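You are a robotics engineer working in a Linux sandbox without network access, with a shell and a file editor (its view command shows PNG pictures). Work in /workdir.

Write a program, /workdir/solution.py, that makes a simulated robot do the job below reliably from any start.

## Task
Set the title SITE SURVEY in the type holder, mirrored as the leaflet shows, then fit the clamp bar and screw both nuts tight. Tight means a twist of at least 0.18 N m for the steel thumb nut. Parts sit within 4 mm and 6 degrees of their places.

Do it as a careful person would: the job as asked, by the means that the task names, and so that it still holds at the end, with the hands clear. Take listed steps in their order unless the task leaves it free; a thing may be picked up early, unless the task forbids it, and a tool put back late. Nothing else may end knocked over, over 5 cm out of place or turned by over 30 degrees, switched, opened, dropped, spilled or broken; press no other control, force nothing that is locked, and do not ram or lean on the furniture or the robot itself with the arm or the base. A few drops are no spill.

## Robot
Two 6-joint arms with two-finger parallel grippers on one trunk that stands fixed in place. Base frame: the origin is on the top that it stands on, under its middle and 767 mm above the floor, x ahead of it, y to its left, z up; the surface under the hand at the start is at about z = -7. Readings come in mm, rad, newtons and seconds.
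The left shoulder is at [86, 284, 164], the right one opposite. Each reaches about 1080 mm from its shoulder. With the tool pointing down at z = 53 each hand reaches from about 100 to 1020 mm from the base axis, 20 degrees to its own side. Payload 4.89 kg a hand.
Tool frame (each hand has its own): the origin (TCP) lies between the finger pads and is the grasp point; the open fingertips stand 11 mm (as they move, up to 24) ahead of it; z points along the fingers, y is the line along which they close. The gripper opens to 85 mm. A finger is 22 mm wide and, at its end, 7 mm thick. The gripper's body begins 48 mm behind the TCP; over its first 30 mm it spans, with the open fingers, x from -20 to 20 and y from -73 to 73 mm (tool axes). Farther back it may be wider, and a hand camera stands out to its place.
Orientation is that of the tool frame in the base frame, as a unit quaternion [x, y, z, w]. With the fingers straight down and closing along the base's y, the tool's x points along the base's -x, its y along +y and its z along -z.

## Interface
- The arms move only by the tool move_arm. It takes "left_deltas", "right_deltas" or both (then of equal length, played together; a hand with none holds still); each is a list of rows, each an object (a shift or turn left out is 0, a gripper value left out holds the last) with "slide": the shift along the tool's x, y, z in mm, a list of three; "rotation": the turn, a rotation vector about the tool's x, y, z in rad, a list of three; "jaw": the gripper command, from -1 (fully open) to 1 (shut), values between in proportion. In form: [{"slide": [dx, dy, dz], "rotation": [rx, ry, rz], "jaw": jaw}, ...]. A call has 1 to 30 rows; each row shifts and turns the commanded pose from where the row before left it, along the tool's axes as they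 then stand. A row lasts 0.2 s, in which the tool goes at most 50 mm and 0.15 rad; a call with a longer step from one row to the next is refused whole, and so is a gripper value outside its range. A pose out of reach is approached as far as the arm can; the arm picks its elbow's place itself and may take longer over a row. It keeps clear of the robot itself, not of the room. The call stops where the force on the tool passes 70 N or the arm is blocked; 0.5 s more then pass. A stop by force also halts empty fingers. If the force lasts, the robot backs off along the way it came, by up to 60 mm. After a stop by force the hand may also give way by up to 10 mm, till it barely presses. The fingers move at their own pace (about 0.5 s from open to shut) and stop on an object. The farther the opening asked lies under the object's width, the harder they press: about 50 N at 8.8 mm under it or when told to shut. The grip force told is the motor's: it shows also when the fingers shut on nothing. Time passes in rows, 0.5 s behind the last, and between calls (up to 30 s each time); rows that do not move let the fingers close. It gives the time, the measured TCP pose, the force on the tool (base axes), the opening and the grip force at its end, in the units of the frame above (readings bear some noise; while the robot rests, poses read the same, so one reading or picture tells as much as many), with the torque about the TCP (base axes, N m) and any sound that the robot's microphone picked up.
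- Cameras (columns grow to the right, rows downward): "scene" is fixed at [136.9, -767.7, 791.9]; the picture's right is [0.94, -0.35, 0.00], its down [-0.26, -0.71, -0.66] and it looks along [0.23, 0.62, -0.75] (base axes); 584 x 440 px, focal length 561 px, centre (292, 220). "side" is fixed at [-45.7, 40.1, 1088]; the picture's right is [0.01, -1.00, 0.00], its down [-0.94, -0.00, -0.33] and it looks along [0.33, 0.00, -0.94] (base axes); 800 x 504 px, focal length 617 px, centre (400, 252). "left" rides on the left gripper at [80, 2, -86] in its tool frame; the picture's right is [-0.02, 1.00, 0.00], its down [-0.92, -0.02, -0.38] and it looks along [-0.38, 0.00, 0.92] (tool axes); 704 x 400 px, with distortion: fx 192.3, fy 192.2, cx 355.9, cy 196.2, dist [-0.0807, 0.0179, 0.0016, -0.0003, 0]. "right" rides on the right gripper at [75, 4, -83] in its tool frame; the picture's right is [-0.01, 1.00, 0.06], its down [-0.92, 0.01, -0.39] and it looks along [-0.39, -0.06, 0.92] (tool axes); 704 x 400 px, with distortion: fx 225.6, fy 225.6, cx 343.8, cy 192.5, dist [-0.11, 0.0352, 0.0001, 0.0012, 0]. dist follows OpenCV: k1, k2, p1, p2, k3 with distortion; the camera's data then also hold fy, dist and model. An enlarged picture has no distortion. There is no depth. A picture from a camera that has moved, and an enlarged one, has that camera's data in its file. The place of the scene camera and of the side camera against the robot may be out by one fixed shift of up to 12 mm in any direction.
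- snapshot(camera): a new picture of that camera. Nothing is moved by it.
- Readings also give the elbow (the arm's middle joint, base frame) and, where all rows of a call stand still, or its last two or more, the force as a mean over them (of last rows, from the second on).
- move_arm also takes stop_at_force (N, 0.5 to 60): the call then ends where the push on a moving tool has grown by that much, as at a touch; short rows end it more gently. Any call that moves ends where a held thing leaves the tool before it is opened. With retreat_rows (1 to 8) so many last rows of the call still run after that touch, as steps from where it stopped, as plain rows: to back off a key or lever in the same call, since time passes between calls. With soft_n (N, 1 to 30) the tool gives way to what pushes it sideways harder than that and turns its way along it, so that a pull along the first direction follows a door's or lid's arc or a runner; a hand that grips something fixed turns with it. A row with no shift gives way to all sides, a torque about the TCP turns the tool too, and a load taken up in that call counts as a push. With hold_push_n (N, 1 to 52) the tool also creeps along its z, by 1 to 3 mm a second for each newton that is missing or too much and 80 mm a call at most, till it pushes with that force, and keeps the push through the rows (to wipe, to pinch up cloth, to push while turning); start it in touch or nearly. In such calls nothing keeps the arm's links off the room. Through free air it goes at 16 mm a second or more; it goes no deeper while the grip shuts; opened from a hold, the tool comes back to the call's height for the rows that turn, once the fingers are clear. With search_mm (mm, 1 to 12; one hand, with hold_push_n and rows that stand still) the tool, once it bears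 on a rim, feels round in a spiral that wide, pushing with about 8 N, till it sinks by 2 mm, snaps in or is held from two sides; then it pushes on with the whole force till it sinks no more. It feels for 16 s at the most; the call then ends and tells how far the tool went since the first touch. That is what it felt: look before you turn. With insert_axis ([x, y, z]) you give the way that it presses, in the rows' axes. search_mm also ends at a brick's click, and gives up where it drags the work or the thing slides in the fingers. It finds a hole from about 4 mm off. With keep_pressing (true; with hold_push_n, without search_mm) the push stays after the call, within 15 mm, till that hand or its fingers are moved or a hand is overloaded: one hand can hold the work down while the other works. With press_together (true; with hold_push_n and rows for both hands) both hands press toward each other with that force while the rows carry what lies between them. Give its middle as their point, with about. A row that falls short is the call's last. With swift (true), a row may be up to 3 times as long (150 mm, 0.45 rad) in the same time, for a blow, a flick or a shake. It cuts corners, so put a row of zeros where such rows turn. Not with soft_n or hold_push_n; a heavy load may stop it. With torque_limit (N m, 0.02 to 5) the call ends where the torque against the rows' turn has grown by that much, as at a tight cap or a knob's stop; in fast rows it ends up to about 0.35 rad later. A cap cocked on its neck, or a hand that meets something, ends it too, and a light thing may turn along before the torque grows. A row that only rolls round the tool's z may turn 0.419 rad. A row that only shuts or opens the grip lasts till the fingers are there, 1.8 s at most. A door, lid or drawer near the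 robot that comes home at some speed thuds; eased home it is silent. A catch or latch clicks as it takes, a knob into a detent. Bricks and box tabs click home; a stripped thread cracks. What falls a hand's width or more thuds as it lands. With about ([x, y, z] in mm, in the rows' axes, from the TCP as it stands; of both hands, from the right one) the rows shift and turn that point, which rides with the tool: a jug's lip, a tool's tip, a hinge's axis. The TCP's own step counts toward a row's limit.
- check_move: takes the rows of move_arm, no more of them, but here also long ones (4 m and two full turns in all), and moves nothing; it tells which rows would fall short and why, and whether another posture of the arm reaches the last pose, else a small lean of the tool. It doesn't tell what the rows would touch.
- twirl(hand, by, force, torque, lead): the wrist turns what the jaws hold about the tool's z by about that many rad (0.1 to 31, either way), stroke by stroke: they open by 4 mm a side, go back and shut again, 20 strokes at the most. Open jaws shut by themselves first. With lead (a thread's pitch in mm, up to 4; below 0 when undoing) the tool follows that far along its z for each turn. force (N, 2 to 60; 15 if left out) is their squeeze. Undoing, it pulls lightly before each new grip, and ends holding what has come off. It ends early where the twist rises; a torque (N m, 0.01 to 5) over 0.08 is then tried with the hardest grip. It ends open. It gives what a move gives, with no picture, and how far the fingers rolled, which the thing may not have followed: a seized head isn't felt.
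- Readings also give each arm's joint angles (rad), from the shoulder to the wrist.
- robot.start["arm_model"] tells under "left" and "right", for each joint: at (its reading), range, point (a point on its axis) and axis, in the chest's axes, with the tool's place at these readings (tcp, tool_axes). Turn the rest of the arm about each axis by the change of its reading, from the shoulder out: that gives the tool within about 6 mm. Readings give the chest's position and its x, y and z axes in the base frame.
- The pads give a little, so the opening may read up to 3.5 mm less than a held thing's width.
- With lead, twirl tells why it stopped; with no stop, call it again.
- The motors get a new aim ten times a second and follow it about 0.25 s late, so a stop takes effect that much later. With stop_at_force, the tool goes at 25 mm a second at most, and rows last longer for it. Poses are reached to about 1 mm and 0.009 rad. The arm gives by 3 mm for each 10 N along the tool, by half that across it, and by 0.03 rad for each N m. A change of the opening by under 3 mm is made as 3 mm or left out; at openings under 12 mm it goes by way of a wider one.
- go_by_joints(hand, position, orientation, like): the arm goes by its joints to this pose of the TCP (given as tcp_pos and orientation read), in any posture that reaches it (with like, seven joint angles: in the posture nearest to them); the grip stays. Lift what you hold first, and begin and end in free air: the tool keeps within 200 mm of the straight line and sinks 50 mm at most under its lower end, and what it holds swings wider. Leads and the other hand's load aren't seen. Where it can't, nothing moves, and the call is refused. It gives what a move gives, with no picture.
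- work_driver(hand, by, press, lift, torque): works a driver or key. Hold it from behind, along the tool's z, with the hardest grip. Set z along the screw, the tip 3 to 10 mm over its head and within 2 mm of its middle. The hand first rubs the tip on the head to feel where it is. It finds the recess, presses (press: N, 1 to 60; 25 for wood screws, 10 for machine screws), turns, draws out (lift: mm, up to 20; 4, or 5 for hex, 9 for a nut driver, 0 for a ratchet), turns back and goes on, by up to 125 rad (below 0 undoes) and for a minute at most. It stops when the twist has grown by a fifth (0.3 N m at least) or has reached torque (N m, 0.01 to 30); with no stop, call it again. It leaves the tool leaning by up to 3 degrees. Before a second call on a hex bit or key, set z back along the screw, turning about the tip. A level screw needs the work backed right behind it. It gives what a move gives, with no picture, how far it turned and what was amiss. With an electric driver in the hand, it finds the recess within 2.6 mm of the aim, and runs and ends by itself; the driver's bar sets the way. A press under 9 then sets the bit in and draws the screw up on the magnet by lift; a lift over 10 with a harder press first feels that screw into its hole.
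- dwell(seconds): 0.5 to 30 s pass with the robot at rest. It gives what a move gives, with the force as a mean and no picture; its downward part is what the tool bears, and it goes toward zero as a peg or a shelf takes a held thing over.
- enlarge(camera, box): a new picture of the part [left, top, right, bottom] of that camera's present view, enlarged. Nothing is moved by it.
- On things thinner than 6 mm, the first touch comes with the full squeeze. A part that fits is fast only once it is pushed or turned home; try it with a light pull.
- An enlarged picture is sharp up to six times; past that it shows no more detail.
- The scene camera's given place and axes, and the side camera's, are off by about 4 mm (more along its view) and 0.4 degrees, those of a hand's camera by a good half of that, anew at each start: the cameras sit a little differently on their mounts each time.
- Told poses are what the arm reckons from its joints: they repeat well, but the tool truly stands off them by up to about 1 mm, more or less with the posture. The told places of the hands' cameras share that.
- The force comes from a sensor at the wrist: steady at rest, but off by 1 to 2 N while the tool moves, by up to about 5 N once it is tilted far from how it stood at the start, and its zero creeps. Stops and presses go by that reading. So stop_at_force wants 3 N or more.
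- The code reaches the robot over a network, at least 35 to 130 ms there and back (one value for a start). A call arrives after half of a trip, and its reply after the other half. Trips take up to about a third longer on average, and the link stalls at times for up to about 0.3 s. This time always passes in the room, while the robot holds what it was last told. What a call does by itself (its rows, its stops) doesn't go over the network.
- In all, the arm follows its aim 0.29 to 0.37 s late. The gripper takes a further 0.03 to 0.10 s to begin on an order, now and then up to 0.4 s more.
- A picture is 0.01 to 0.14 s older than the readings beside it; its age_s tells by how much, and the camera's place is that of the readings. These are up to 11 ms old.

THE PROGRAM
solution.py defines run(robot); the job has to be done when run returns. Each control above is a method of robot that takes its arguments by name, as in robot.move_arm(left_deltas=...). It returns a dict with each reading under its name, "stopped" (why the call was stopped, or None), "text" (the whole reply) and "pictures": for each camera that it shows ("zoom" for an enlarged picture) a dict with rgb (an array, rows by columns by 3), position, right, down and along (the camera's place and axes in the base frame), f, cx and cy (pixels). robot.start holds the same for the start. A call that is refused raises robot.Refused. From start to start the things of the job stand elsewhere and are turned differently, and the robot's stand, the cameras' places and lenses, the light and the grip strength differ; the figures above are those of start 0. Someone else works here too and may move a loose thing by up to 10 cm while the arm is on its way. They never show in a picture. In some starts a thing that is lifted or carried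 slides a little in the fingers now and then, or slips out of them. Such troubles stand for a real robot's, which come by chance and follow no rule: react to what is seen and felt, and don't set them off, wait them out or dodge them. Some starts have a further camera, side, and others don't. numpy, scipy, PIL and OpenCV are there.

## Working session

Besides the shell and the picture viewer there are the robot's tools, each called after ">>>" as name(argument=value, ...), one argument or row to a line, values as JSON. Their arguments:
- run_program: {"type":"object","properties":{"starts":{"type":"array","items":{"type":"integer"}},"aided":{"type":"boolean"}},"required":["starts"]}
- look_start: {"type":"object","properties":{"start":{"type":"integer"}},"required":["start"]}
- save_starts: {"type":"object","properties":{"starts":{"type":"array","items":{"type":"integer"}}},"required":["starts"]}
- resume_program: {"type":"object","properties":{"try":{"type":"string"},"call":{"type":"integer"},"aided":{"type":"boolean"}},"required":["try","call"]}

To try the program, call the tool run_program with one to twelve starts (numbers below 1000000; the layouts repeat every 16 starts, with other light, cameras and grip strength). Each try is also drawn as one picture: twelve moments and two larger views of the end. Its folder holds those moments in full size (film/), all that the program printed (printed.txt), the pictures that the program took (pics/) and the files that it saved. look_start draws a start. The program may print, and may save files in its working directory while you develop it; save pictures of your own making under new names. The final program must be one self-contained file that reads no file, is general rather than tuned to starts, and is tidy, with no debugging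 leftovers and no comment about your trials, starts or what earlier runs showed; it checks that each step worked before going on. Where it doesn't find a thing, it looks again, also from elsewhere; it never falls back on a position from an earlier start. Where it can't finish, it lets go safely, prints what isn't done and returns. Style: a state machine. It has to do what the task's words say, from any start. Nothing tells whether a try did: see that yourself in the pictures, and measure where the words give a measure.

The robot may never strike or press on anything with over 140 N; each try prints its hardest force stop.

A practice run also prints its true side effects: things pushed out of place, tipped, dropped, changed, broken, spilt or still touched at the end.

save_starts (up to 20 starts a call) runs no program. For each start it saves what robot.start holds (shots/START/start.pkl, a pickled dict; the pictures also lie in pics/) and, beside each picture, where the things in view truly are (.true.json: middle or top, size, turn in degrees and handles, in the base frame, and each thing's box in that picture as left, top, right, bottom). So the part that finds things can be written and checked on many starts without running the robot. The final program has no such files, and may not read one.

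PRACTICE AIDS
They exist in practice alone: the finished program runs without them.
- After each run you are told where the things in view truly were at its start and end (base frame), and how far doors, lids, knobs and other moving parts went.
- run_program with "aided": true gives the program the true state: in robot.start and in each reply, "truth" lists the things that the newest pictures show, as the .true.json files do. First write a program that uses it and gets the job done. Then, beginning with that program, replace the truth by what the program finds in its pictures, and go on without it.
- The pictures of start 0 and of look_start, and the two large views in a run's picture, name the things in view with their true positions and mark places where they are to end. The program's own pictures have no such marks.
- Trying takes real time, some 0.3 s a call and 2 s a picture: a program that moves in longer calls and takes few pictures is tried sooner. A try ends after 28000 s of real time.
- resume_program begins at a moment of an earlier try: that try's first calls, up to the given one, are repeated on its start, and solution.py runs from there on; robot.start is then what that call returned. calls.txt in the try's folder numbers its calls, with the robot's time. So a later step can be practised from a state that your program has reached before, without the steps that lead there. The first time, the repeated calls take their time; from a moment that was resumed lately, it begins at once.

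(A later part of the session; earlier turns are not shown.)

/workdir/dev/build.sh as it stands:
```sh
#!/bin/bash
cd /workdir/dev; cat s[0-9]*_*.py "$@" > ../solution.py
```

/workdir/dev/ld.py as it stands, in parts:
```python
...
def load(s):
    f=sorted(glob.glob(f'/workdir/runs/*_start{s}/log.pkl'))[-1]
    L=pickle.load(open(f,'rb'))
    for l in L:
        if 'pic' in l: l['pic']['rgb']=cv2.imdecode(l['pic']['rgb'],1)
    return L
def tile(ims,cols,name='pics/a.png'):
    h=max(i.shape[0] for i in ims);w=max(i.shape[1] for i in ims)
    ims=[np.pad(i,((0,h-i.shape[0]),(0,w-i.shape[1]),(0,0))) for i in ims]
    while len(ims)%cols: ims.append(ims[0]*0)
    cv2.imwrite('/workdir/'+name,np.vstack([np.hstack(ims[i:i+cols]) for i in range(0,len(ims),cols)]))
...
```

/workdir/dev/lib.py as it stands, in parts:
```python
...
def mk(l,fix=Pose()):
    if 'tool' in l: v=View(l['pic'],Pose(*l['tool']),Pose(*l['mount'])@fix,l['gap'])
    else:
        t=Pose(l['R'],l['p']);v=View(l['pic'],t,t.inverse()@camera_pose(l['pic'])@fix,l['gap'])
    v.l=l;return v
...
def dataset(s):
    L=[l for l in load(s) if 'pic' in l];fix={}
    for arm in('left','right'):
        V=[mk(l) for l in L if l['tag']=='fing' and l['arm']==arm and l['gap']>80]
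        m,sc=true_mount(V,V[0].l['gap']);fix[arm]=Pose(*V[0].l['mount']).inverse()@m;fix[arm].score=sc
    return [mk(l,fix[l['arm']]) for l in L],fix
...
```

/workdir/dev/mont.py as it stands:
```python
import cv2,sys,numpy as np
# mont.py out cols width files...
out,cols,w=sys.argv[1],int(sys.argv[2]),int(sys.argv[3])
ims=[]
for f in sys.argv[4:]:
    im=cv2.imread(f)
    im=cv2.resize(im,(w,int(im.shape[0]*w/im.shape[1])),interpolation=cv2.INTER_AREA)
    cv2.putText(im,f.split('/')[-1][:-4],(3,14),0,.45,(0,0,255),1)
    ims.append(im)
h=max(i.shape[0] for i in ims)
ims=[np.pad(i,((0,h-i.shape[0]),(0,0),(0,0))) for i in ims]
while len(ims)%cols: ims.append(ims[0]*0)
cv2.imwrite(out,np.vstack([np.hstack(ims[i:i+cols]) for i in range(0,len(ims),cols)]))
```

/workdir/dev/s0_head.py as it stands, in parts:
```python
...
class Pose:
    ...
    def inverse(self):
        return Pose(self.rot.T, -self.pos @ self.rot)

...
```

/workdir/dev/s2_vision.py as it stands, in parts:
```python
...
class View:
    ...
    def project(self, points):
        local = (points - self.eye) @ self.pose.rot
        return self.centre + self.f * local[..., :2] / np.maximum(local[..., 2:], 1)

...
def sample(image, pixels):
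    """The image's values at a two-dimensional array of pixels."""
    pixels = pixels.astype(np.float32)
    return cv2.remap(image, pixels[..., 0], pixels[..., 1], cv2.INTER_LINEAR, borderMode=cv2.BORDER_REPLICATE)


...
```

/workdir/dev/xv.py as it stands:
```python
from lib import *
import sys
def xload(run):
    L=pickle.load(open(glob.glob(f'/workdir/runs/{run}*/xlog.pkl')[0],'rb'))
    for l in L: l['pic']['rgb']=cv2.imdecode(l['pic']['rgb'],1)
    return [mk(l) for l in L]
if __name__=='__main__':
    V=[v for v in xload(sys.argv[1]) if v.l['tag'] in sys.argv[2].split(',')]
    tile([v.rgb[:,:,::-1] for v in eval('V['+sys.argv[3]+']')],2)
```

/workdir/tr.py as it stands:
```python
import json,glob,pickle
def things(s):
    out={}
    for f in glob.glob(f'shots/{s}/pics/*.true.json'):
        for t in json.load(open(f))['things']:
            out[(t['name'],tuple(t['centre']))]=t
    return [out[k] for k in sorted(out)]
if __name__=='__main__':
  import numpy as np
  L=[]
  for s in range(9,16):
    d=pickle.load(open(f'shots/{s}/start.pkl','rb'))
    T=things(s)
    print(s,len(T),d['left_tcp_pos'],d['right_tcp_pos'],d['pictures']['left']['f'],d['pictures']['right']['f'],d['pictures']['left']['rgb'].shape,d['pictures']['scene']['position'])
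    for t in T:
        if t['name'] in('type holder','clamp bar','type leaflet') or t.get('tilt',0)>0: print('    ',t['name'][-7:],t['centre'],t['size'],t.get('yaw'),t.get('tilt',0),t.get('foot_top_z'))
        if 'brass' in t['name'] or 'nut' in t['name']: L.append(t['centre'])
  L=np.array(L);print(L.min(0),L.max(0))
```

>>> run_program(
  starts=[1,2,6,8,13,14,15,21],
  aided=true,
)

```text
start 1: the program crashed; ended at 41 s after 52 calls; force stops 0; side effects: none; picture: runs/013_start1/film.png
truly, at the start (base frame, mm): type holder middle [393.0, 100.0, 9.0], turned 155.0 degrees; brass letter s middle [388.0, 240.0, 13.0], turned 105.0 degrees; brass letter i middle [454.0, -171.0, 13.0], turned 146.0 degrees; brass letter t middle [527.0, 279.0, 6.0], turned -43.0 degrees; brass letter e middle [477.0, 250.0, 13.0], turned -170.0 degrees; brass space middle [397.0, -217.0, 11.0], turned 166.0 degrees; brass letter s middle [495.0, 370.0, 13.0], turned 164.0 degrees; brass letter u middle [236.0, 359.0, 6.0], turned 81.0 degrees; brass letter r middle [240.0, -344.0, 13.0], turned 180.0 degrees; brass letter v middle [321.0, 436.0, 13.0], turned -47.0 degrees; brass letter e middle [427.0, -255.0, 13.0], turned -33.0 degrees; brass letter y middle [273.0, 277.0, 13.0], turned 53.0 degrees; clamp bar middle [295.0, -305.0, 18.0], turned 174.0 degrees; steel thumb nut middle [227.0, -252.0, 6.0], turned 20.0 degrees; steel thumb nut middle [415.0, -151.0, 6.0], turned 164.0 degrees; type leaflet middle [684.0, 60.0, 118.0], turned -103.0 degrees
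truly, at the end (base frame, mm): type holder middle [393.0, 100.0, 9.0], turned 155.0 degrees; brass letter s middle [388.0, 240.0, 13.0], turned 105.0 degrees; brass letter i middle [454.0, -171.0, 13.0], turned 146.0 degrees; brass letter t middle [527.0, 279.0, 6.0], turned -43.0 degrees; brass letter e middle [477.0, 250.0, 13.0], turned -170.0 degrees; brass space middle [397.0, -217.0, 11.0], turned 166.0 degrees; brass letter s middle [495.0, 370.0, 13.0], turned 164.0 degrees; brass letter u middle [236.0, 359.0, 6.0], turned 81.0 degrees; brass letter r middle [240.0, -344.0, 13.0], turned 180.0 degrees; brass letter v middle [321.0, 436.0, 13.0], turned -47.0 degrees; brass letter e middle [427.0, -255.0, 13.0], turned -33.0 degrees; brass letter y middle [273.0, 277.0, 13.0], turned 53.0 degrees; clamp bar middle [295.0, -305.0, 18.0], turned 174.0 degrees; steel thumb nut middle [227.0, -252.0, 6.0], turned 20.0 degrees; steel thumb nut middle [415.0, -151.0, 6.0], turned 164.0 degrees; brass letter n middle [465.0, 379.0, 12.0], turned -96.0 degrees
left cal 0.99
right cal 0.99
Traceback (most recent call last):
  File "solution.py", line 725, in run
    a.move(L.park(a))
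    ~~~~~~^^^^^^^^^^^
  File "solution.py", line 647, in move
    raise Setback(f"the {self.name} arm did not reach its goal ({stopped})")
<run_path>.Setback: the right arm did not reach its goal (None)

start 2: the program ran to its end; ended at 37 s after 52 calls; force stops 0; side effects: none; picture: runs/013_start2/film.png
truly, at the start (base frame, mm): type holder middle [369.0, -101.0, 7.0], turned 176.0 degrees; brass letter s middle [307.0, 337.0, 11.0], turned -84.0 degrees; brass letter i middle [481.0, -230.0, 11.0], turned -85.0 degrees; brass letter t middle [459.0, 241.0, 5.0], turned -43.0 degrees; brass letter e middle [290.0, 129.0, 11.0], turned 107.0 degrees; brass space middle [393.0, -200.0, 9.0], turned 51.0 degrees; brass letter s middle [472.0, 183.0, 5.0], turned -20.0 degrees; brass letter u middle [201.0, 93.0, 2.0], turned -129.0 degrees; brass letter r middle [188.0, -256.0, 5.0], turned -143.0 degrees; brass letter v middle [163.0, 154.0, 5.0], turned -121.0 degrees; brass letter e middle [345.0, -247.0, 11.0], turned -30.0 degrees; brass letter y middle [326.0, 198.0, 11.0], turned 79.0 degrees; clamp bar middle [346.0, -420.0, 8.0], turned 120.0 degrees; steel thumb nut middle [290.0, -215.0, 5.0], turned -40.0 degrees; steel thumb nut middle [464.0, -295.0, 5.0], turned 108.0 degrees; brass letter l middle [446.0, -229.0, 12.0], turned -95.0 degrees
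truly, at the end (base frame, mm): type holder middle [369.0, -101.0, 7.0], turned 176.0 degrees; brass letter s middle [307.0, 337.0, 11.0], turned -84.0 degrees; brass letter i middle [481.0, -230.0, 11.0], turned -85.0 degrees; brass letter t middle [459.0, 241.0, 5.0], turned -43.0 degrees; brass letter e middle [290.0, 129.0, 11.0], turned 107.0 degrees; brass space middle [393.0, -200.0, 9.0], turned 51.0 degrees; brass letter s middle [472.0, 183.0, 5.0], turned -20.0 degrees; brass letter u middle [201.0, 93.0, 2.0], turned -129.0 degrees; brass letter r middle [188.0, -256.0, 5.0], turned -143.0 degrees; brass letter v middle [163.0, 154.0, 5.0], turned -121.0 degrees; brass letter e middle [345.0, -247.0, 11.0], turned -30.0 degrees; brass letter y middle [326.0, 198.0, 11.0], turned 79.0 degrees; clamp bar middle [346.0, -420.0, 8.0], turned 120.0 degrees; steel thumb nut middle [290.0, -215.0, 5.0], turned -40.0 degrees; steel thumb nut middle [464.0, -295.0, 5.0], turned 108.0 degrees; brass letter n middle [382.0, 315.0, 12.0], turned -86.0 degrees
left cal 0.98
right cal 0.97

start 6: the program ran to its end; ended at 41 s after 52 calls; force stops 0; side effects: none; picture: runs/013_start6/film.png
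truly, at the start (base frame, mm): type holder middle [356.0, 22.0, 11.0], turned -179.0 degrees; brass letter s middle [220.0, 346.0, 9.0], turned -124.0 degrees; brass letter i middle [481.0, -215.0, 15.0], turned -156.0 degrees; brass letter t middle [402.0, -307.0, 15.0], turned -121.0 degrees; brass letter e middle [481.0, 183.0, 15.0], turned -92.0 degrees; brass space middle [349.0, -306.0, 13.0], turned -41.0 degrees; brass letter s middle [341.0, 309.0, 15.0], turned -102.0 degrees; brass letter u middle [365.0, 416.0, 9.0], turned 135.0 degrees; brass letter r middle [382.0, -216.0, 15.0], turned -45.0 degrees; brass letter v middle [503.0, 252.0, 12.0], turned 135.0 degrees; brass letter e middle [431.0, 290.0, 15.0], turned -132.0 degrees; brass letter y middle [357.0, 187.0, 15.0], turned -42.0 degrees; clamp bar middle [186.0, -308.0, 14.0], turned 168.0 degrees; steel thumb nut middle [183.0, -150.0, 3.0], turned -72.0 degrees; steel thumb nut middle [381.0, -361.0, 9.0], turned -28.0 degrees; brass letter o middle [451.0, 201.0, 16.0], turned -93.0 degrees
truly, at the end (base frame, mm): type holder middle [356.0, 22.0, 11.0], turned -179.0 degrees; brass letter s middle [220.0, 346.0, 9.0], turned -124.0 degrees; brass letter i middle [481.0, -215.0, 15.0], turned -156.0 degrees; brass letter t middle [402.0, -307.0, 15.0], turned -121.0 degrees; brass letter e middle [481.0, 183.0, 15.0], turned -92.0 degrees; brass space middle [349.0, -306.0, 13.0], turned -41.0 degrees; brass letter s middle [341.0, 309.0, 15.0], turned -102.0 degrees; brass letter u middle [365.0, 416.0, 9.0], turned 135.0 degrees; brass letter r middle [382.0, -216.0, 15.0], turned -45.0 degrees; brass letter v middle [503.0, 252.0, 12.0], turned 135.0 degrees; brass letter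 e middle [431.0, 290.0, 15.0], turned -132.0 degrees; brass letter y middle [357.0, 187.0, 15.0], turned -42.0 degrees; clamp bar middle [186.0, -308.0, 14.0], turned 168.0 degrees; steel thumb nut middle [183.0, -150.0, 3.0], turned -72.0 degrees; steel thumb nut middle [381.0, -361.0, 9.0], turned -28.0 degrees; brass letter n middle [457.0, 332.0, 14.0], turned -91.0 degrees
truly, parts that move: old report foot prong turns from 0 (shut) to 90 (open) degrees: 90 at the start, 90 to 90 on the way, 90 at the end; old report foot prong root turns from 0 (shut) to 75 (open) degrees: -0 at the start, -0 to -0 on the way, -0 at the end
left cal 0.98
right cal 0.99

start 8: the program ran to its end; ended at 38 s after 52 calls; force stops 0; side effects: none; picture: runs/013_start8/film.png
truly, at the start (base frame, mm): type holder middle [318.0, -25.0, 7.0], turned -46.0 degrees; brass letter s middle [386.0, -238.0, 11.0], turned 172.0 degrees; brass letter i middle [500.0, -332.0, 11.0], turned -67.0 degrees; brass letter t middle [307.0, 225.0, 11.0], turned -174.0 degrees; brass letter e middle [310.0, 323.0, 11.0], turned 2.0 degrees; brass space middle [340.0, 280.0, 9.0], turned -85.0 degrees; brass letter s middle [516.0, 307.0, 4.0], turned 130.0 degrees; brass letter u middle [219.0, 333.0, 4.0], turned -180.0 degrees; brass letter r middle [198.0, -290.0, 4.0], turned 122.0 degrees; brass letter v middle [469.0, 254.0, 11.0], turned 74.0 degrees; brass letter e middle [469.0, -271.0, 11.0], turned -102.0 degrees; brass letter y middle [265.0, 284.0, 11.0], turned -127.0 degrees; clamp bar middle [390.0, -422.0, 14.0], turned 167.0 degrees; steel thumb nut middle [426.0, -348.0, 4.0], turned -51.0 degrees; steel thumb nut middle [465.0, -379.0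, 4.0], turned 116.0 degrees; type leaflet middle [667.0, -16.0, 117.0], turned -77.0 degrees
truly, at the end (base frame, mm): type holder middle [318.0, -25.0, 7.0], turned -46.0 degrees; brass letter s middle [386.0, -238.0, 11.0], turned 172.0 degrees; brass letter i middle [500.0, -332.0, 11.0], turned -67.0 degrees; brass letter t middle [307.0, 225.0, 11.0], turned -174.0 degrees; brass letter e middle [310.0, 323.0, 11.0], turned 2.0 degrees; brass space middle [340.0, 280.0, 9.0], turned -85.0 degrees; brass letter s middle [516.0, 307.0, 4.0], turned 130.0 degrees; brass letter u middle [219.0, 333.0, 4.0], turned -180.0 degrees; brass letter r middle [198.0, -290.0, 4.0], turned 122.0 degrees; brass letter v middle [469.0, 254.0, 11.0], turned 74.0 degrees; brass letter e middle [469.0, -271.0, 11.0], turned -102.0 degrees; brass letter y middle [265.0, 284.0, 11.0], turned -127.0 degrees; clamp bar middle [390.0, -422.0, 14.0], turned 167.0 degrees; steel thumb nut middle [426.0, -348.0, 4.0], turned -51.0 degrees; steel thumb nut middle [465.0, -379.0, 4.0], turned 116.0 degrees; clamp board middle [374.0, -306.0, -1.0], turned -103.0 degrees
left cal 0.98
right cal 0.96

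start 13: the program ran to its end; ended at 43 s after 52 calls; force stops 0; side effects: none; picture: runs/013_start13/film.png
truly, at the start (base frame, mm): type holder middle [383.0, 25.0, 11.0], turned -119.0 degrees; brass letter s middle [195.0, 277.0, 8.0], turned -75.0 degrees; brass letter i middle [527.0, -369.0, 8.0], turned 45.0 degrees; brass letter t middle [211.0, 416.0, 8.0], turned 5.0 degrees; brass letter e middle [491.0, 218.0, 4.0], turned 49.0 degrees; brass space middle [272.0, -293.0, 12.0], turned -96.0 degrees; brass letter s middle [411.0, 446.0, 8.0], turned -107.0 degrees; brass letter u middle [483.0, 328.0, 8.0], turned 30.0 degrees; brass letter r middle [256.0, 161.0, 14.0], turned -98.0 degrees; brass letter v middle [422.0, -183.0, 14.0], turned -18.0 degrees; brass letter e middle [325.0, -299.0, 14.0], turned -67.0 degrees; brass letter y middle [195.0, 142.0, 8.0], turned 171.0 degrees; clamp bar middle [381.0, -387.0, 12.0], turned -86.0 degrees; steel thumb nut middle [405.0, -167.0, 8.0], turned 50.0 degrees; steel thumb nut middle [246.0, -195.0, 8.0], turned -55.0 degrees; pencil middle [633.0, 426.0, 76.0], turned 32.0 degrees
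truly, at the end (base frame, mm): type holder middle [383.0, 25.0, 11.0], turned -119.0 degrees; brass letter s middle [195.0, 277.0, 8.0], turned -75.0 degrees; brass letter i middle [527.0, -369.0, 8.0], turned 45.0 degrees; brass letter t middle [211.0, 416.0, 8.0], turned 5.0 degrees; brass letter e middle [491.0, 218.0, 4.0], turned 49.0 degrees; brass space middle [272.0, -293.0, 12.0], turned -96.0 degrees; brass letter s middle [411.0, 446.0, 8.0], turned -107.0 degrees; brass letter u middle [483.0, 328.0, 8.0], turned 30.0 degrees; brass letter r middle [256.0, 161.0, 14.0], turned -98.0 degrees; brass letter v middle [422.0, -183.0, 14.0], turned -18.0 degrees; brass letter e middle [325.0, -299.0, 14.0], turned -67.0 degrees; brass letter y middle [195.0, 142.0, 8.0], turned 171.0 degrees; clamp bar middle [381.0, -387.0, 12.0], turned -86.0 degrees; steel thumb nut middle [405.0, -167.0, 8.0], turned 50.0 degrees; steel thumb nut middle [246.0, -195.0, 8.0], turned -55.0 degrees; brass letter n middle [403.0, 380.0, 14.0], turned -80.0 degrees
left cal 0.97
right cal 0.77

start 14: the program crashed; ended at 1 s after 1 calls; force stops 0; side effects: none; picture: runs/013_start14/film.png
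truly, at the start (base frame, mm): type holder middle [304.0, -27.0, 4.0], turned 111.0 degrees; brass letter s middle [398.0, 274.0, 1.0], turned -116.0 degrees; brass letter i middle [368.0, -256.0, 7.0], turned 159.0 degrees; brass letter t middle [298.0, 297.0, 7.0], turned -43.0 degrees; brass letter e middle [179.0, 191.0, 7.0], turned 86.0 degrees; brass space middle [195.0, -252.0, 0.0], turned -35.0 degrees; brass letter s middle [235.0, 189.0, 7.0], turned 84.0 degrees; brass letter u middle [183.0, 295.0, 7.0], turned -75.0 degrees; brass letter r middle [297.0, -174.0, -2.0], turned -49.0 degrees; brass letter v middle [462.0, 197.0, 1.0], turned -31.0 degrees; brass letter e middle [205.0, -305.0, 1.0], turned 31.0 degrees; brass letter y middle [367.0, 130.0, 7.0], turned -179.0 degrees; clamp bar middle [454.0, -413.0, 8.0], turned 129.0 degrees; steel thumb nut middle [459.0, -277.0, 1.0], turned 69.0 degrees; steel thumb nut middle [410.0, -216.0, 1.0], turned 109.0 degrees; pencil middle [589.0, 387.0, 62.0], turned -20.0 degrees
truly, at the end (base frame, mm): type holder middle [304.0, -27.0, 4.0], turned 111.0 degrees; brass letter s middle [398.0, 274.0, 1.0], turned -116.0 degrees; brass letter i middle [368.0, -256.0, 7.0], turned 159.0 degrees; brass letter t middle [298.0, 297.0, 7.0], turned -43.0 degrees; brass letter e middle [179.0, 191.0, 7.0], turned 86.0 degrees; brass space middle [195.0, -252.0, 0.0], turned -35.0 degrees; brass letter s middle [235.0, 189.0, 7.0], turned 84.0 degrees; brass letter u middle [183.0, 295.0, 7.0], turned -75.0 degrees; brass letter r middle [297.0, -174.0, -2.0], turned -49.0 degrees; brass letter v middle [462.0, 197.0, 1.0], turned -31.0 degrees; brass letter e middle [205.0, -305.0, 1.0], turned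 31.0 degrees; brass letter y middle [367.0, 130.0, 7.0], turned -179.0 degrees; clamp bar middle [454.0, -413.0, 8.0], turned 129.0 degrees; steel thumb nut middle [459.0, -277.0, 1.0], turned 69.0 degrees; steel thumb nut middle [410.0, -216.0, 1.0], turned 109.0 degrees; type leaflet middle [646.0, -84.0, 130.0], turned -89.0 degrees
Traceback (most recent call last):
  File "solution.py", line 718, in run
    for a in L.A.values(): a.move(Pose(DOWN,[*a.pose.pos[:2],360]),L.park(a).shifted(60*Z),L.park(a))
                           ~~~~~~^^^^^^^^^^^^^^^^^^^^^^^^^^^^^^^^^^^^^^^^^^^^^^^^^^^^^^^^^^^^^^^^^^^^
  File "solution.py", line 647, in move
    raise Setback(f"the {self.name} arm did not reach its goal ({stopped})")
<run_path>.Setback: the left arm did not reach its goal (stopped in row 5 (left hand): the arm was blocked (hand on something outside); the commanded pose is now the measured one)

start 15: the program ran to its end; ended at 42 s after 52 calls; force stops 0; side effects: none; picture: runs/013_start15/film.png
truly, at the start (base frame, mm): type holder middle [400.0, 60.0, 12.0], turned 157.0 degrees; brass letter s middle [338.0, 436.0, 16.0], turned 22.0 degrees; brass letter i middle [285.0, -300.0, 16.0], turned 133.0 degrees; brass letter t middle [480.0, -227.0, 16.0], turned -6.0 degrees; brass letter e middle [369.0, 235.0, 16.0], turned -95.0 degrees; brass space middle [250.0, -193.0, 14.0], turned -132.0 degrees; brass letter s middle [458.0, 394.0, 16.0], turned 11.0 degrees; brass letter u middle [433.0, 292.0, 16.0], turned -14.0 degrees; brass letter r middle [374.0, 391.0, 16.0], turned -159.0 degrees; brass letter v middle [283.0, 282.0, 16.0], turned -53.0 degrees; brass letter e middle [218.0, -208.0, 13.0], turned 119.0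 degrees; brass letter y middle [426.0, 413.0, 16.0], turned 149.0 degrees; clamp bar middle [279.0, -346.0, 17.0], turned -6.0 degrees; steel thumb nut middle [278.0, -139.0, 9.0], turned -155.0 degrees; steel thumb nut middle [244.0, -242.0, 9.0], turned -86.0 degrees; type leaflet middle [657.0, -73.0, 142.0], turned -97.0 degrees
truly, at the end (base frame, mm): type holder middle [400.0, 60.0, 12.0], turned 157.0 degrees; brass letter s middle [338.0, 436.0, 16.0], turned 22.0 degrees; brass letter i middle [285.0, -300.0, 16.0], turned 133.0 degrees; brass letter t middle [480.0, -227.0, 16.0], turned -6.0 degrees; brass letter e middle [369.0, 235.0, 16.0], turned -95.0 degrees; brass space middle [250.0, -193.0, 14.0], turned -132.0 degrees; brass letter s middle [458.0, 394.0, 16.0], turned 11.0 degrees; brass letter u middle [433.0, 292.0, 16.0], turned -14.0 degrees; brass letter r middle [374.0, 391.0, 16.0], turned -159.0 degrees; brass letter v middle [283.0, 282.0, 16.0], turned -53.0 degrees; brass letter e middle [218.0, -208.0, 13.0], turned 119.0 degrees; brass letter y middle [426.0, 413.0, 16.0], turned 149.0 degrees; clamp bar middle [279.0, -346.0, 17.0], turned -6.0 degrees; steel thumb nut middle [278.0, -139.0, 9.0], turned -155.0 degrees; steel thumb nut middle [244.0, -242.0, 9.0], turned -86.0 degrees; brass letter n middle [469.0, 366.0, 17.0], turned -106.0 degrees
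left cal 1.0
right cal 0.99

start 21: the program ran to its end; ended at 40 s after 52 calls; force stops 0; side effects: none; picture: runs/013_start21/film.png
truly, at the start (base frame, mm): type holder middle [331.0, 72.0, 8.0], turned -126.0 degrees; brass letter s middle [433.0, 390.0, 6.0], turned -72.0 degrees; brass letter i middle [289.0, -105.0, 6.0], turned -104.0 degrees; brass letter t middle [498.0, -335.0, 12.0], turned 4.0 degrees; brass letter e middle [248.0, 235.0, 12.0], turned -3.0 degrees; brass space middle [403.0, -150.0, 10.0], turned -111.0 degrees; brass letter s middle [158.0, 231.0, 6.0], turned 173.0 degrees; brass letter u middle [155.0, 177.0, 6.0], turned -36.0 degrees; brass letter r middle [410.0, 287.0, 12.0], turned 47.0 degrees; brass letter v middle [364.0, 346.0, 12.0], turned 84.0 degrees; brass letter e middle [356.0, -178.0, 12.0], turned 102.0 degrees; brass letter y middle [185.0, 394.0, 12.0], turned 74.0 degrees; clamp bar middle [388.0, -309.0, 17.0], turned 5.0 degrees; steel thumb nut middle [255.0, -166.0, 5.0], turned -74.0 degrees; steel thumb nut middle [193.0, -122.0, -1.0], turned -146.0 degrees; brass letter l middle [453.0, -149.0, 12.0], turned -82.0 degrees
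truly, at the end (base frame, mm): type holder middle [331.0, 72.0, 8.0], turned -126.0 degrees; brass letter s middle [433.0, 390.0, 6.0], turned -72.0 degrees; brass letter i middle [289.0, -105.0, 6.0], turned -104.0 degrees; brass letter t middle [498.0, -335.0, 12.0], turned 4.0 degrees; brass letter e middle [248.0, 235.0, 12.0], turned -3.0 degrees; brass space middle [403.0, -150.0, 10.0], turned -111.0 degrees; brass letter s middle [158.0, 231.0, 6.0], turned 173.0 degrees; brass letter u middle [155.0, 177.0, 6.0], turned -36.0 degrees; brass letter r middle [410.0, 287.0, 12.0], turned 47.0 degrees; brass letter v middle [364.0, 346.0, 12.0], turned 84.0 degrees; brass letter e middle [356.0, -178.0, 12.0], turned 102.0 degrees; brass letter y middle [185.0, 394.0, 12.0], turned 74.0 degrees; clamp bar middle [388.0, -309.0, 17.0], turned 5.0 degrees; steel thumb nut middle [255.0, -166.0, 5.0], turned -74.0 degrees; steel thumb nut middle [193.0, -122.0, -1.0], turned -146.0 degrees; brass letter n middle [349.0, 428.0, 10.0], turned -80.0 degrees
left cal 0.98
right cal 0.99
```

```bash
cd /workdir && ls runs/013_start14/film runs/013_start1/film | head -40; tail -4 runs/013_start1/calls.txt; python - <<'E'
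import pickle,cv2,numpy as np,glob
from tr import *
for s in(14,1):
    d=pickle.load(open(f'shots/{s}/start.pkl','rb'));print(d['left_tcp_pos'],d['right_tcp_pos'],d['left_joint angles'],d['right_joint angles'],{k:np.round(p['position']).tolist() for k,p in d['pictures'].items()},[t for t in things(s) if 'leaf' in t['name']])
a=cv2.imread('runs/013_start14/film.png');b=cv2.imread('runs/013_start1/film.png')
cv2.imwrite('pics/a.png',np.vstack([a[-400:],b[-600:]]))
E
```

```text
runs/013_start1/film:
00_0s.png
01_7s.png
02_7s.png
03_13s.png
04_18s.png
05_18s.png
06_27s.png
07_27s.png
08_33s.png
09_40s.png
10_40s.png
11_41s.png

runs/013_start14/film:
00_0s.png
01_0s.png
02_0s.png
03_0s.png
04_0s.png
05_0s.png
06_1s.png
07_1s.png
08_1s.png
09_1s.png
10_1s.png
11_1s.png
49 36.9 s move_arm
50 37.0 s enlarge
51 37.1 s enlarge
52 40.5 s move_arm
[644.2, 292.0, 266.9] [541.7, -146.0, 336.0] [-0.01, 0.232, 0.0, 1.515, 1.744, 1.571, -0.01] [0.274, 0.108, 0.0, 1.485, 1.593, 1.573, 0.274] {'scene': [71.0, -798.0, 738.0], 'right': [466.0, -143.0, 415.0], 'left': [566.0, 289.0, 349.0], 'side': [378.0, 1095.0, 649.0]} []
[516.2, 509.3, 284.8] [560.7, -25.6, 255.9] [-0.485, -0.101, 0.0, 1.826, 1.726, 1.571, -0.483] [0.456, 0.328, 0.0, 1.419, 1.747, 1.571, 0.456] {'scene': [459.0, -685.0, 708.0], 'right': [486.0, -25.0, 336.0], 'left': [436.0, 508.0, 369.0], 'side': [137.0, 65.0, 1092.0]} [{'name': 'type leaflet', 'centre': [684.0, 60.0, 118.0], 'size': [393.0, 180.0, 248.0], 'yaw': -103.0, 'tilt': 0, 'foot_top_z': [-6.0, 242.0], 'box': [-253, 130, 242, 455]}]
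```

View /workdir/pics/a.png

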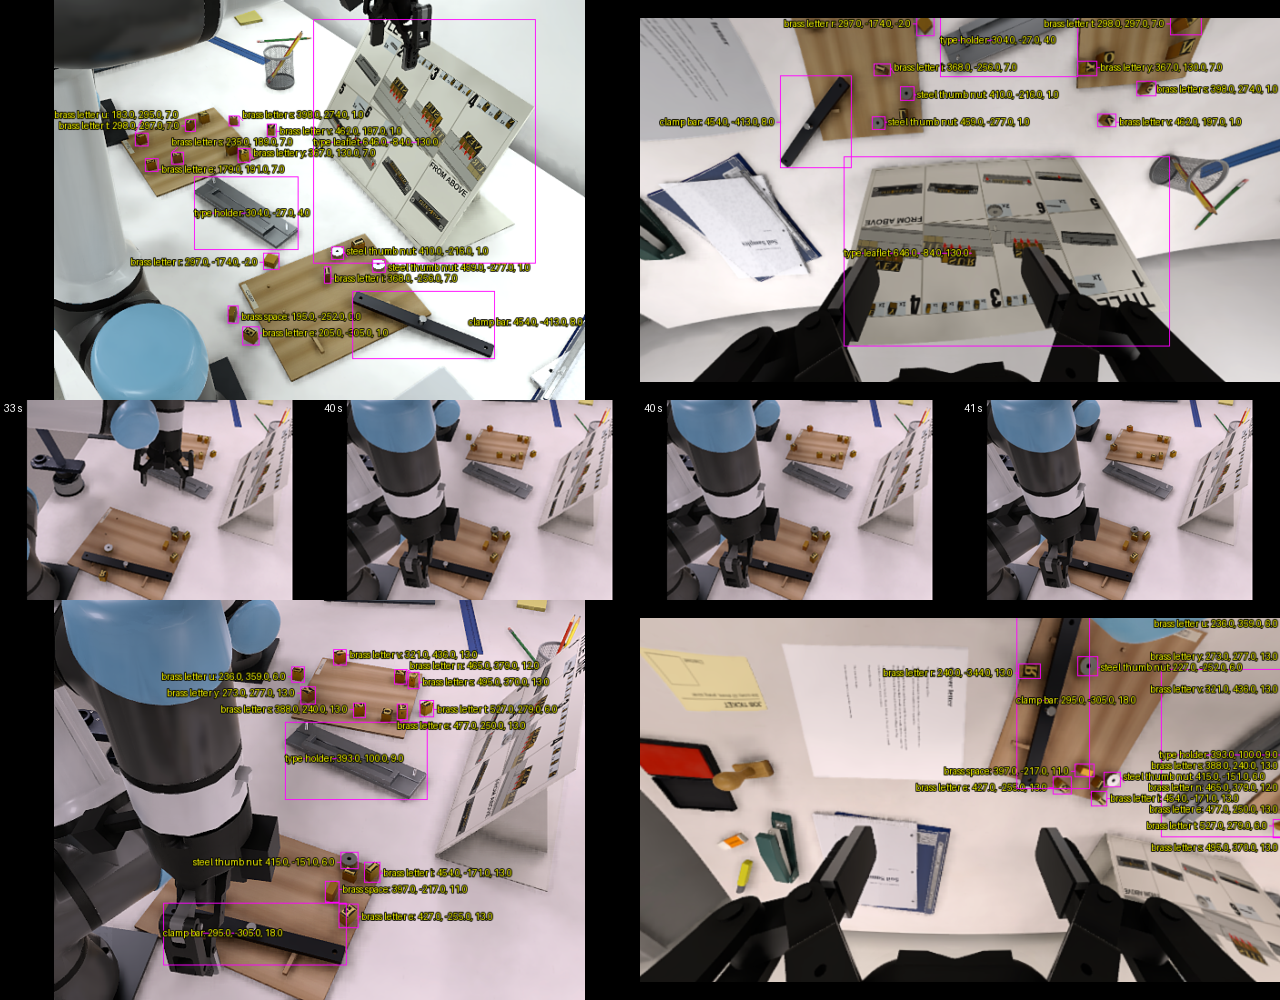

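```bash
cd /workdir && python dev/mont.py pics/a.png 2 700 shots/14/pics/*side.png shots/14/pics/*left.png; cd dev; cat > x5.py <<'E'
def run(robot):
    print(robot.start['text'].replace('\n',' | ')[:900])
    print(robot.dwell(seconds=1)['text'].replace('\n',' | ')[:700])
E
./build.sh x5.py
```

```text
(no output)
```

View /workdir/pics/a.png

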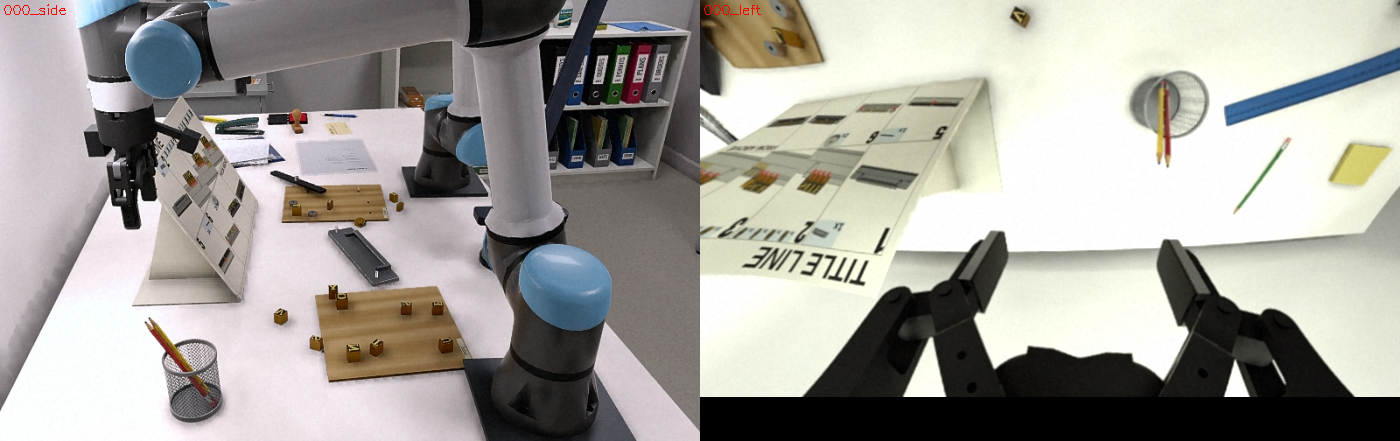

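>>> resume_program(
  try="013_start14",
  call=1,
)

```text
start 14: the program ran to its end; ended at 3 s after 1 calls; force stops 0; side effects: none; picture: runs/014_start14/film.png
truly, at the start (base frame, mm): type holder middle [304.0, -27.0, 4.0], turned 111.0 degrees; brass letter s middle [398.0, 274.0, 1.0], turned -116.0 degrees; brass letter i middle [368.0, -256.0, 7.0], turned 159.0 degrees; brass letter t middle [298.0, 297.0, 7.0], turned -43.0 degrees; brass letter e middle [179.0, 191.0, 7.0], turned 86.0 degrees; brass space middle [195.0, -252.0, 0.0], turned -35.0 degrees; brass letter s middle [235.0, 189.0, 7.0], turned 84.0 degrees; brass letter u middle [183.0, 295.0, 7.0], turned -75.0 degrees; brass letter r middle [297.0, -174.0, -2.0], turned -49.0 degrees; brass letter v middle [462.0, 197.0, 1.0], turned -31.0 degrees; brass letter e middle [205.0, -305.0, 1.0], turned 31.0 degrees; brass letter y middle [367.0, 130.0, 7.0], turned -179.0 degrees; clamp bar middle [454.0, -413.0, 8.0], turned 129.0 degrees; steel thumb nut middle [459.0, -277.0, 1.0], turned 69.0 degrees; steel thumb nut middle [410.0, -216.0, 1.0], turned 109.0 degrees; pencil middle [589.0, 387.0, 62.0], turned -20.0 degrees
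truly, at the end (base frame, mm): type holder middle [304.0, -27.0, 4.0], turned 111.0 degrees; brass letter s middle [398.0, 274.0, 1.0], turned -116.0 degrees; brass letter i middle [368.0, -256.0, 7.0], turned 159.0 degrees; brass letter t middle [298.0, 297.0, 7.0], turned -43.0 degrees; brass letter e middle [179.0, 191.0, 7.0], turned 86.0 degrees; brass space middle [195.0, -252.0, 0.0], turned -35.0 degrees; brass letter s middle [235.0, 189.0, 7.0], turned 84.0 degrees; brass letter u middle [183.0, 295.0, 7.0], turned -75.0 degrees; brass letter r middle [297.0, -174.0, -2.0], turned -49.0 degrees; brass letter v middle [462.0, 197.0, 1.0], turned -31.0 degrees; brass letter e middle [205.0, -305.0, 1.0], turned 31.0 degrees; brass letter y middle [367.0, 130.0, 7.0], turned -179.0 degrees; clamp bar middle [454.0, -413.0, 8.0], turned 129.0 degrees; steel thumb nut middle [459.0, -277.0, 1.0], turned 69.0 degrees; steel thumb nut middle [410.0, -216.0, 1.0], turned 109.0 degrees; type leaflet middle [646.0, -84.0, 130.0], turned -89.0 degrees
time: 1.4 | left_tcp_pos: [641.3, 291.1, 344.5] | left_orientation: [0.0, 1.0, 0.0, -0.001] | left_force: [0.4, 0.2, -0.5] | left_ft_torque: [-0.04, 0.05, -0.01] | left_finger_gap: 85.2 | left_grasp_force: 0.1 | left_joint angles: [-0.009, 0.209, 0.0, 1.344, 1.552, 1.571, -0.009] | left_elbow: [149.0, 414.0, 579.9] | right_tcp_pos: [541.8, -146.2, 335.9] | right_orientation: [0.0, 1.0, 0.0, 0.0] | right_force: [-0.3, 0.7, -0.2] | right_ft_torque: [-0.09, -0.05, 0.0] | right_finger_gap: 85.2 | right_grasp_force: 0.1 | right_joint angles: [0.272, 0.108, 0.0, 1.485, 1.593, 1.573, 0.272] | right_elbow: [102.1, -401.0, 587.1] | left joints allow a turn about the tool's z of: [2.967, -2.967] | the left wrist leant on something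, up to 41 N | chest position: [-0.1, 0.2, 164.0] | chest axes: [[1.0, -0.0001, 0.0], [0.0001, 1.0, 0.0], [0.0, 0.0, 1.0]] | hardest press of base, trunk or arm so far: 4
time: 3.0 | left_tcp_pos: [641.3, 291.1, 344.1] | left_orientation: [0.0, 1.0, 0.0, -0.001] | left_force: [0.2, 0.1, -0.3] | left_mean force: [0.07, 0.03, -0.3] | left_ft_torque: [-0.03, 0.04, -0.01] | left_finger_gap: 85.2 | left_grasp_force: 0.3 | left_joint angles: [-0.009, 0.209, 0.0, 1.344, 1.552, 1.571, -0.009] | left_elbow: [149.0, 414.0, 579.9] | right_tcp_pos: [541.7, -146.1, 335.9] | right_orientation: [0.0, 1.0, 0.0, 0.001] | right_force: [-0.5, 0.5, -0.3] | right_mean force: [-0.47, 0.64, 0.0] | right_ft_torque: [-0.06, -0.08, -0.01] | right_finger_gap: 85.2 | right_grasp_force: 0.1 | right_joint angles: [0.272, 0.108, 0.0, 1.485, 1.593, 1.573, 0.272] | right_elbow: [102.1, -401.
```

>>> resume_program(
  try="013_start1",
  call=52,
)

```text
start 1: the program ran to its end; ended at 42 s after 1 calls; force stops 0; side effects: none; picture: runs/015_start1/film.png
truly, at the start (base frame, mm): type holder middle [393.0, 100.0, 9.0], turned 155.0 degrees; brass letter s middle [388.0, 240.0, 13.0], turned 105.0 degrees; brass letter i middle [454.0, -171.0, 13.0], turned 146.0 degrees; brass letter t middle [527.0, 279.0, 6.0], turned -43.0 degrees; brass letter e middle [477.0, 250.0, 13.0], turned -170.0 degrees; brass space middle [397.0, -217.0, 11.0], turned 166.0 degrees; brass letter s middle [495.0, 370.0, 13.0], turned 164.0 degrees; brass letter u middle [236.0, 359.0, 6.0], turned 81.0 degrees; brass letter r middle [240.0, -344.0, 13.0], turned 180.0 degrees; brass letter v middle [321.0, 436.0, 13.0], turned -47.0 degrees; brass letter e middle [427.0, -255.0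, 13.0], turned -33.0 degrees; brass letter y middle [273.0, 277.0, 13.0], turned 53.0 degrees; clamp bar middle [295.0, -305.0, 18.0], turned 174.0 degrees; steel thumb nut middle [227.0, -252.0, 6.0], turned 20.0 degrees; steel thumb nut middle [415.0, -151.0, 6.0], turned 164.0 degrees; type leaflet middle [684.0, 60.0, 118.0], turned -103.0 degrees
truly, at the end (base frame, mm): type holder middle [393.0, 100.0, 9.0], turned 155.0 degrees; brass letter s middle [388.0, 240.0, 13.0], turned 105.0 degrees; brass letter i middle [454.0, -171.0, 13.0], turned 146.0 degrees; brass letter t middle [527.0, 279.0, 6.0], turned -43.0 degrees; brass letter e middle [477.0, 250.0, 13.0], turned -170.0 degrees; brass space middle [397.0, -217.0, 11.0], turned 166.0 degrees; brass letter s middle [495.0, 370.0, 13.0], turned 164.0 degrees; brass letter u middle [236.0, 359.0, 6.0], turned 81.0 degrees; brass letter r middle [240.0, -344.0, 13.0], turned 180.0 degrees; brass letter v middle [321.0, 436.0, 13.0], turned -47.0 degrees; brass letter e middle [427.0, -255.0, 13.0], turned -33.0 degrees; brass letter y middle [273.0, 277.0, 13.0], turned 53.0 degrees; clamp bar middle [295.0, -305.0, 18.0], turned 174.0 degrees; steel thumb nut middle [227.0, -252.0, 6.0], turned 20.0 degrees; steel thumb nut middle [415.0, -151.0, 6.0], turned 164.0 degrees; brass letter n middle [465.0, 379.0, 12.0], turned -96.0 degrees
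time: 40.5 | left_tcp_pos: [329.2, 449.8, 298.7] | left_orientation: [-0.001, 1.0, -0.001, -0.002] | left_force: [0.2, 0.0, -0.8] | left_ft_torque: [0.0, 0.01, -0.01] | left_finger_gap: 85.0 | left_grasp_force: 0.1 | left_joint angles: [-0.628, -0.641, 0.0, 2.119, 1.475, 1.571, -0.627] | left_elbow: [-141.1, 265.1, 504.9] | right_tcp_pos: [328.7, -450.1, 296.1] | right_orientation: [-0.001, 1.0, 0.005, 0.003] | right_force: [-0.2, 0.6, 0.1] | right_ft_torque: [-0.09, -0.02, -0.01] | right_finger_gap: 85.0 | right_grasp_force: 0.1 | right_joint angles: [-0.642, -0.648, 0.0, 2.128, 1.478, 1.559, -0.644] | right_elbow: [-141.0, -260.9, 503.1] | right joints allow a turn about the tool's z of: [3.665, -2.269] | chest position: [-0.0, -0.1, 164.0] | chest axes: [[1.0, 0.0, 0.0], [0.0, 1.0, 0.0], [0.0, 0.0, 1.0]]
time: 42.0 | left_tcp_pos: [329.1, 449.9, 298.8] | left_orientation: [-0.001, 1.0, -0.001, -0.002] | left_force: [0.0, 0.1, -0.7] | left_mean force: [0.1, -0.11, -0.76] | left_ft_torque: [-0.01, -0.02, 0.0] | left_finger_gap: 85.0 | left_grasp_force: 0.0 | left_joint angles: [-0.628, -0.641, 0.0, 2.119, 1.475, 1.571, -0.627] | left_elbow: [-141.1, 265.1, 504.9] | right_tcp_pos: [328.9, -450.0, 297.2] | right_orientation: [-0.002, 1.0, 0.003, 0.002] | right_force: [0.2, 0.6, -0.1] | right_mean force: [0.02, 0.75, 0.06] | right_ft_torque: [-0.08, 0.04, 0.0] | right_finger_gap: 85.0 | right_grasp_force: 0.0 | right_joint angles: [-0.639, -0.648, 0.0, 2.126, 1.477, 1.562, -0.641] | right_elbow:
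```

```bash
cd /workdir
python - <<'E'
import pickle,cv2,numpy as np,glob,os
ims=[]
for f in sorted(glob.glob('shots/*/start.pkl'),key=lambda f:int(f.split('/')[1])):
    d=pickle.load(open(f,'rb'));s=int(f.split('/')[1])
    for k in('side','scene'):
        p=d['pictures'].get(k)
        if not p: continue
        n=0
        for y in(-400,-200,0,200,400):
            q=np.array([760,y,660])-p['position'];z=q@p['along'];u=p['cx']+p['f']*(q@p['right'])/z;v=p['cy']+p['f']*(q@p['down'])/z
            n+=z>0 and 0<u<p['rgb'].shape[1] and 0<v<p['rgb'].shape[0]
        if n>=2:
            print(s,s%16,k,n,np.round(p['position']),end=';')
            im=cv2.resize(p['rgb'][:,:,::-1],(400,260));cv2.putText(im,f'{s} L{s%16}',(5,20),0,.7,(0,0,255),2);ims.append(im)
ims=ims[:16]
while len(ims)%4: ims.append(ims[0]*0)
cv2.imwrite('pics/a.png',np.vstack([np.hstack(ims[i:i+4]) for i in range(0,len(ims),4)]))
P=[]
for f in glob.glob('shots/*/start.pkl'):
    d=pickle.load(open(f,'rb'));P+=[[int(f.split('/')[1])%16]+d[a+'_tcp_pos'] for a in('left','right')]
P=np.array(P);print();print(P[(P[:,1]>590)&(P[:,3]>310)].round().tolist())
E
```

```text
11 11 side 3 [ 914. -671. 1056.];33 1 scene 2 [ 839. -426.  761.];45 13 side 3 [ 566.  316. 1483.];47 15 side 2 [ 590.  266. 1370.];63 15 side 2 [ 711.  698. 1157.];
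[[3.0, 618.0, 330.0, 329.0], [7.0, 630.0, -269.0, 331.0], [11.0, 614.0, 318.0, 312.0], [13.0, 640.0, 380.0, 331.0], [6.0, 621.0, -331.0, 317.0], [14.0, 618.0, 297.0, 319.0], [12.0, 652.0, 336.0, 317.0], [4.0, 593.0, -320.0, 310.0], [6.0, 625.0, -314.0, 320.0]]
```

View /workdir/pics/a.png

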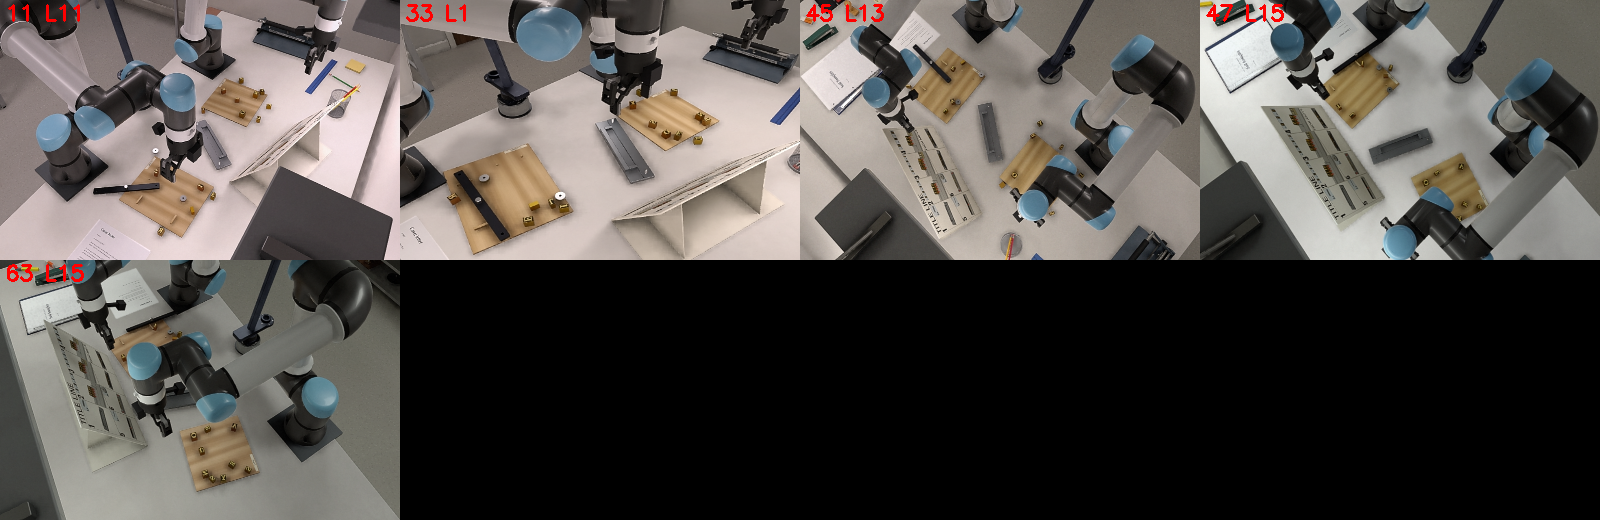

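```bash
cd /workdir/dev && cat > sv.py <<'E'
from xv import *
import os
def survey(s):
    f=f'/workdir/dev/cache_sv{s}.pkl'
    if not os.path.exists(f):
        V=xload(f'013_start{s}/../013_start{s}/.')if 0 else None
        if s in(0,3,26,29): V=dataset(s)[0]
        else:
            L=pickle.load(open(f'/workdir/runs/013_start{s}/xlog.pkl','rb'))
            for l in L: l['pic']['rgb']=cv2.imdecode(l['pic']['rgb'],1)
            V=[mk(l) for l in L]
        T={(t['name'],tuple(t['centre'])):t for v in V for t in v.l['truth']}
        out=[]
        for v in V:
            if v.l['tag']=='survey':
                m=v.tool.inverse()@v.pose;out.append(dict(pic=v.l['pic'],tool=(v.tool.rot,v.tool.pos),mount=(m.rot,m.pos),gap=v.l['gap'],arm=v.l['arm']))
        pickle.dump((out,list(T.values())),open(f,'wb'))
    L,T=pickle.load(open(f,'rb'));return [mk(l) for l in L],T
STARTS=(0,2,3,6,8,13,15,21,26,29)
if __name__=='__main__':
  ims=[]
  for s in STARTS:
    V,T=survey(s)
    if s in (0,3,26,29): continue
    x,y=np.meshgrid(np.arange(720,80,-1.5),np.arange(600,-600,-1.5),indexing='ij');P=np.dstack([x,y,x*0+5])
    best=np.full(x.shape,1e9);im=np.zeros(x.shape+(3,),np.uint8)
    for v in V:
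        u=v.project(P);ok=(u>0).all(2)&(u<v.rgb.shape[1::-1]).all(2);d=np.where(ok,abs(y-v.eye[1]),1e9)
        m=d<best;im[m]=sample(v.rgb,u)[m];best[m]=d[m]
    ims.append(im[:,:,::-1])
  tile(ims,2)
E
python sv.py
```

```text
(no output)
```

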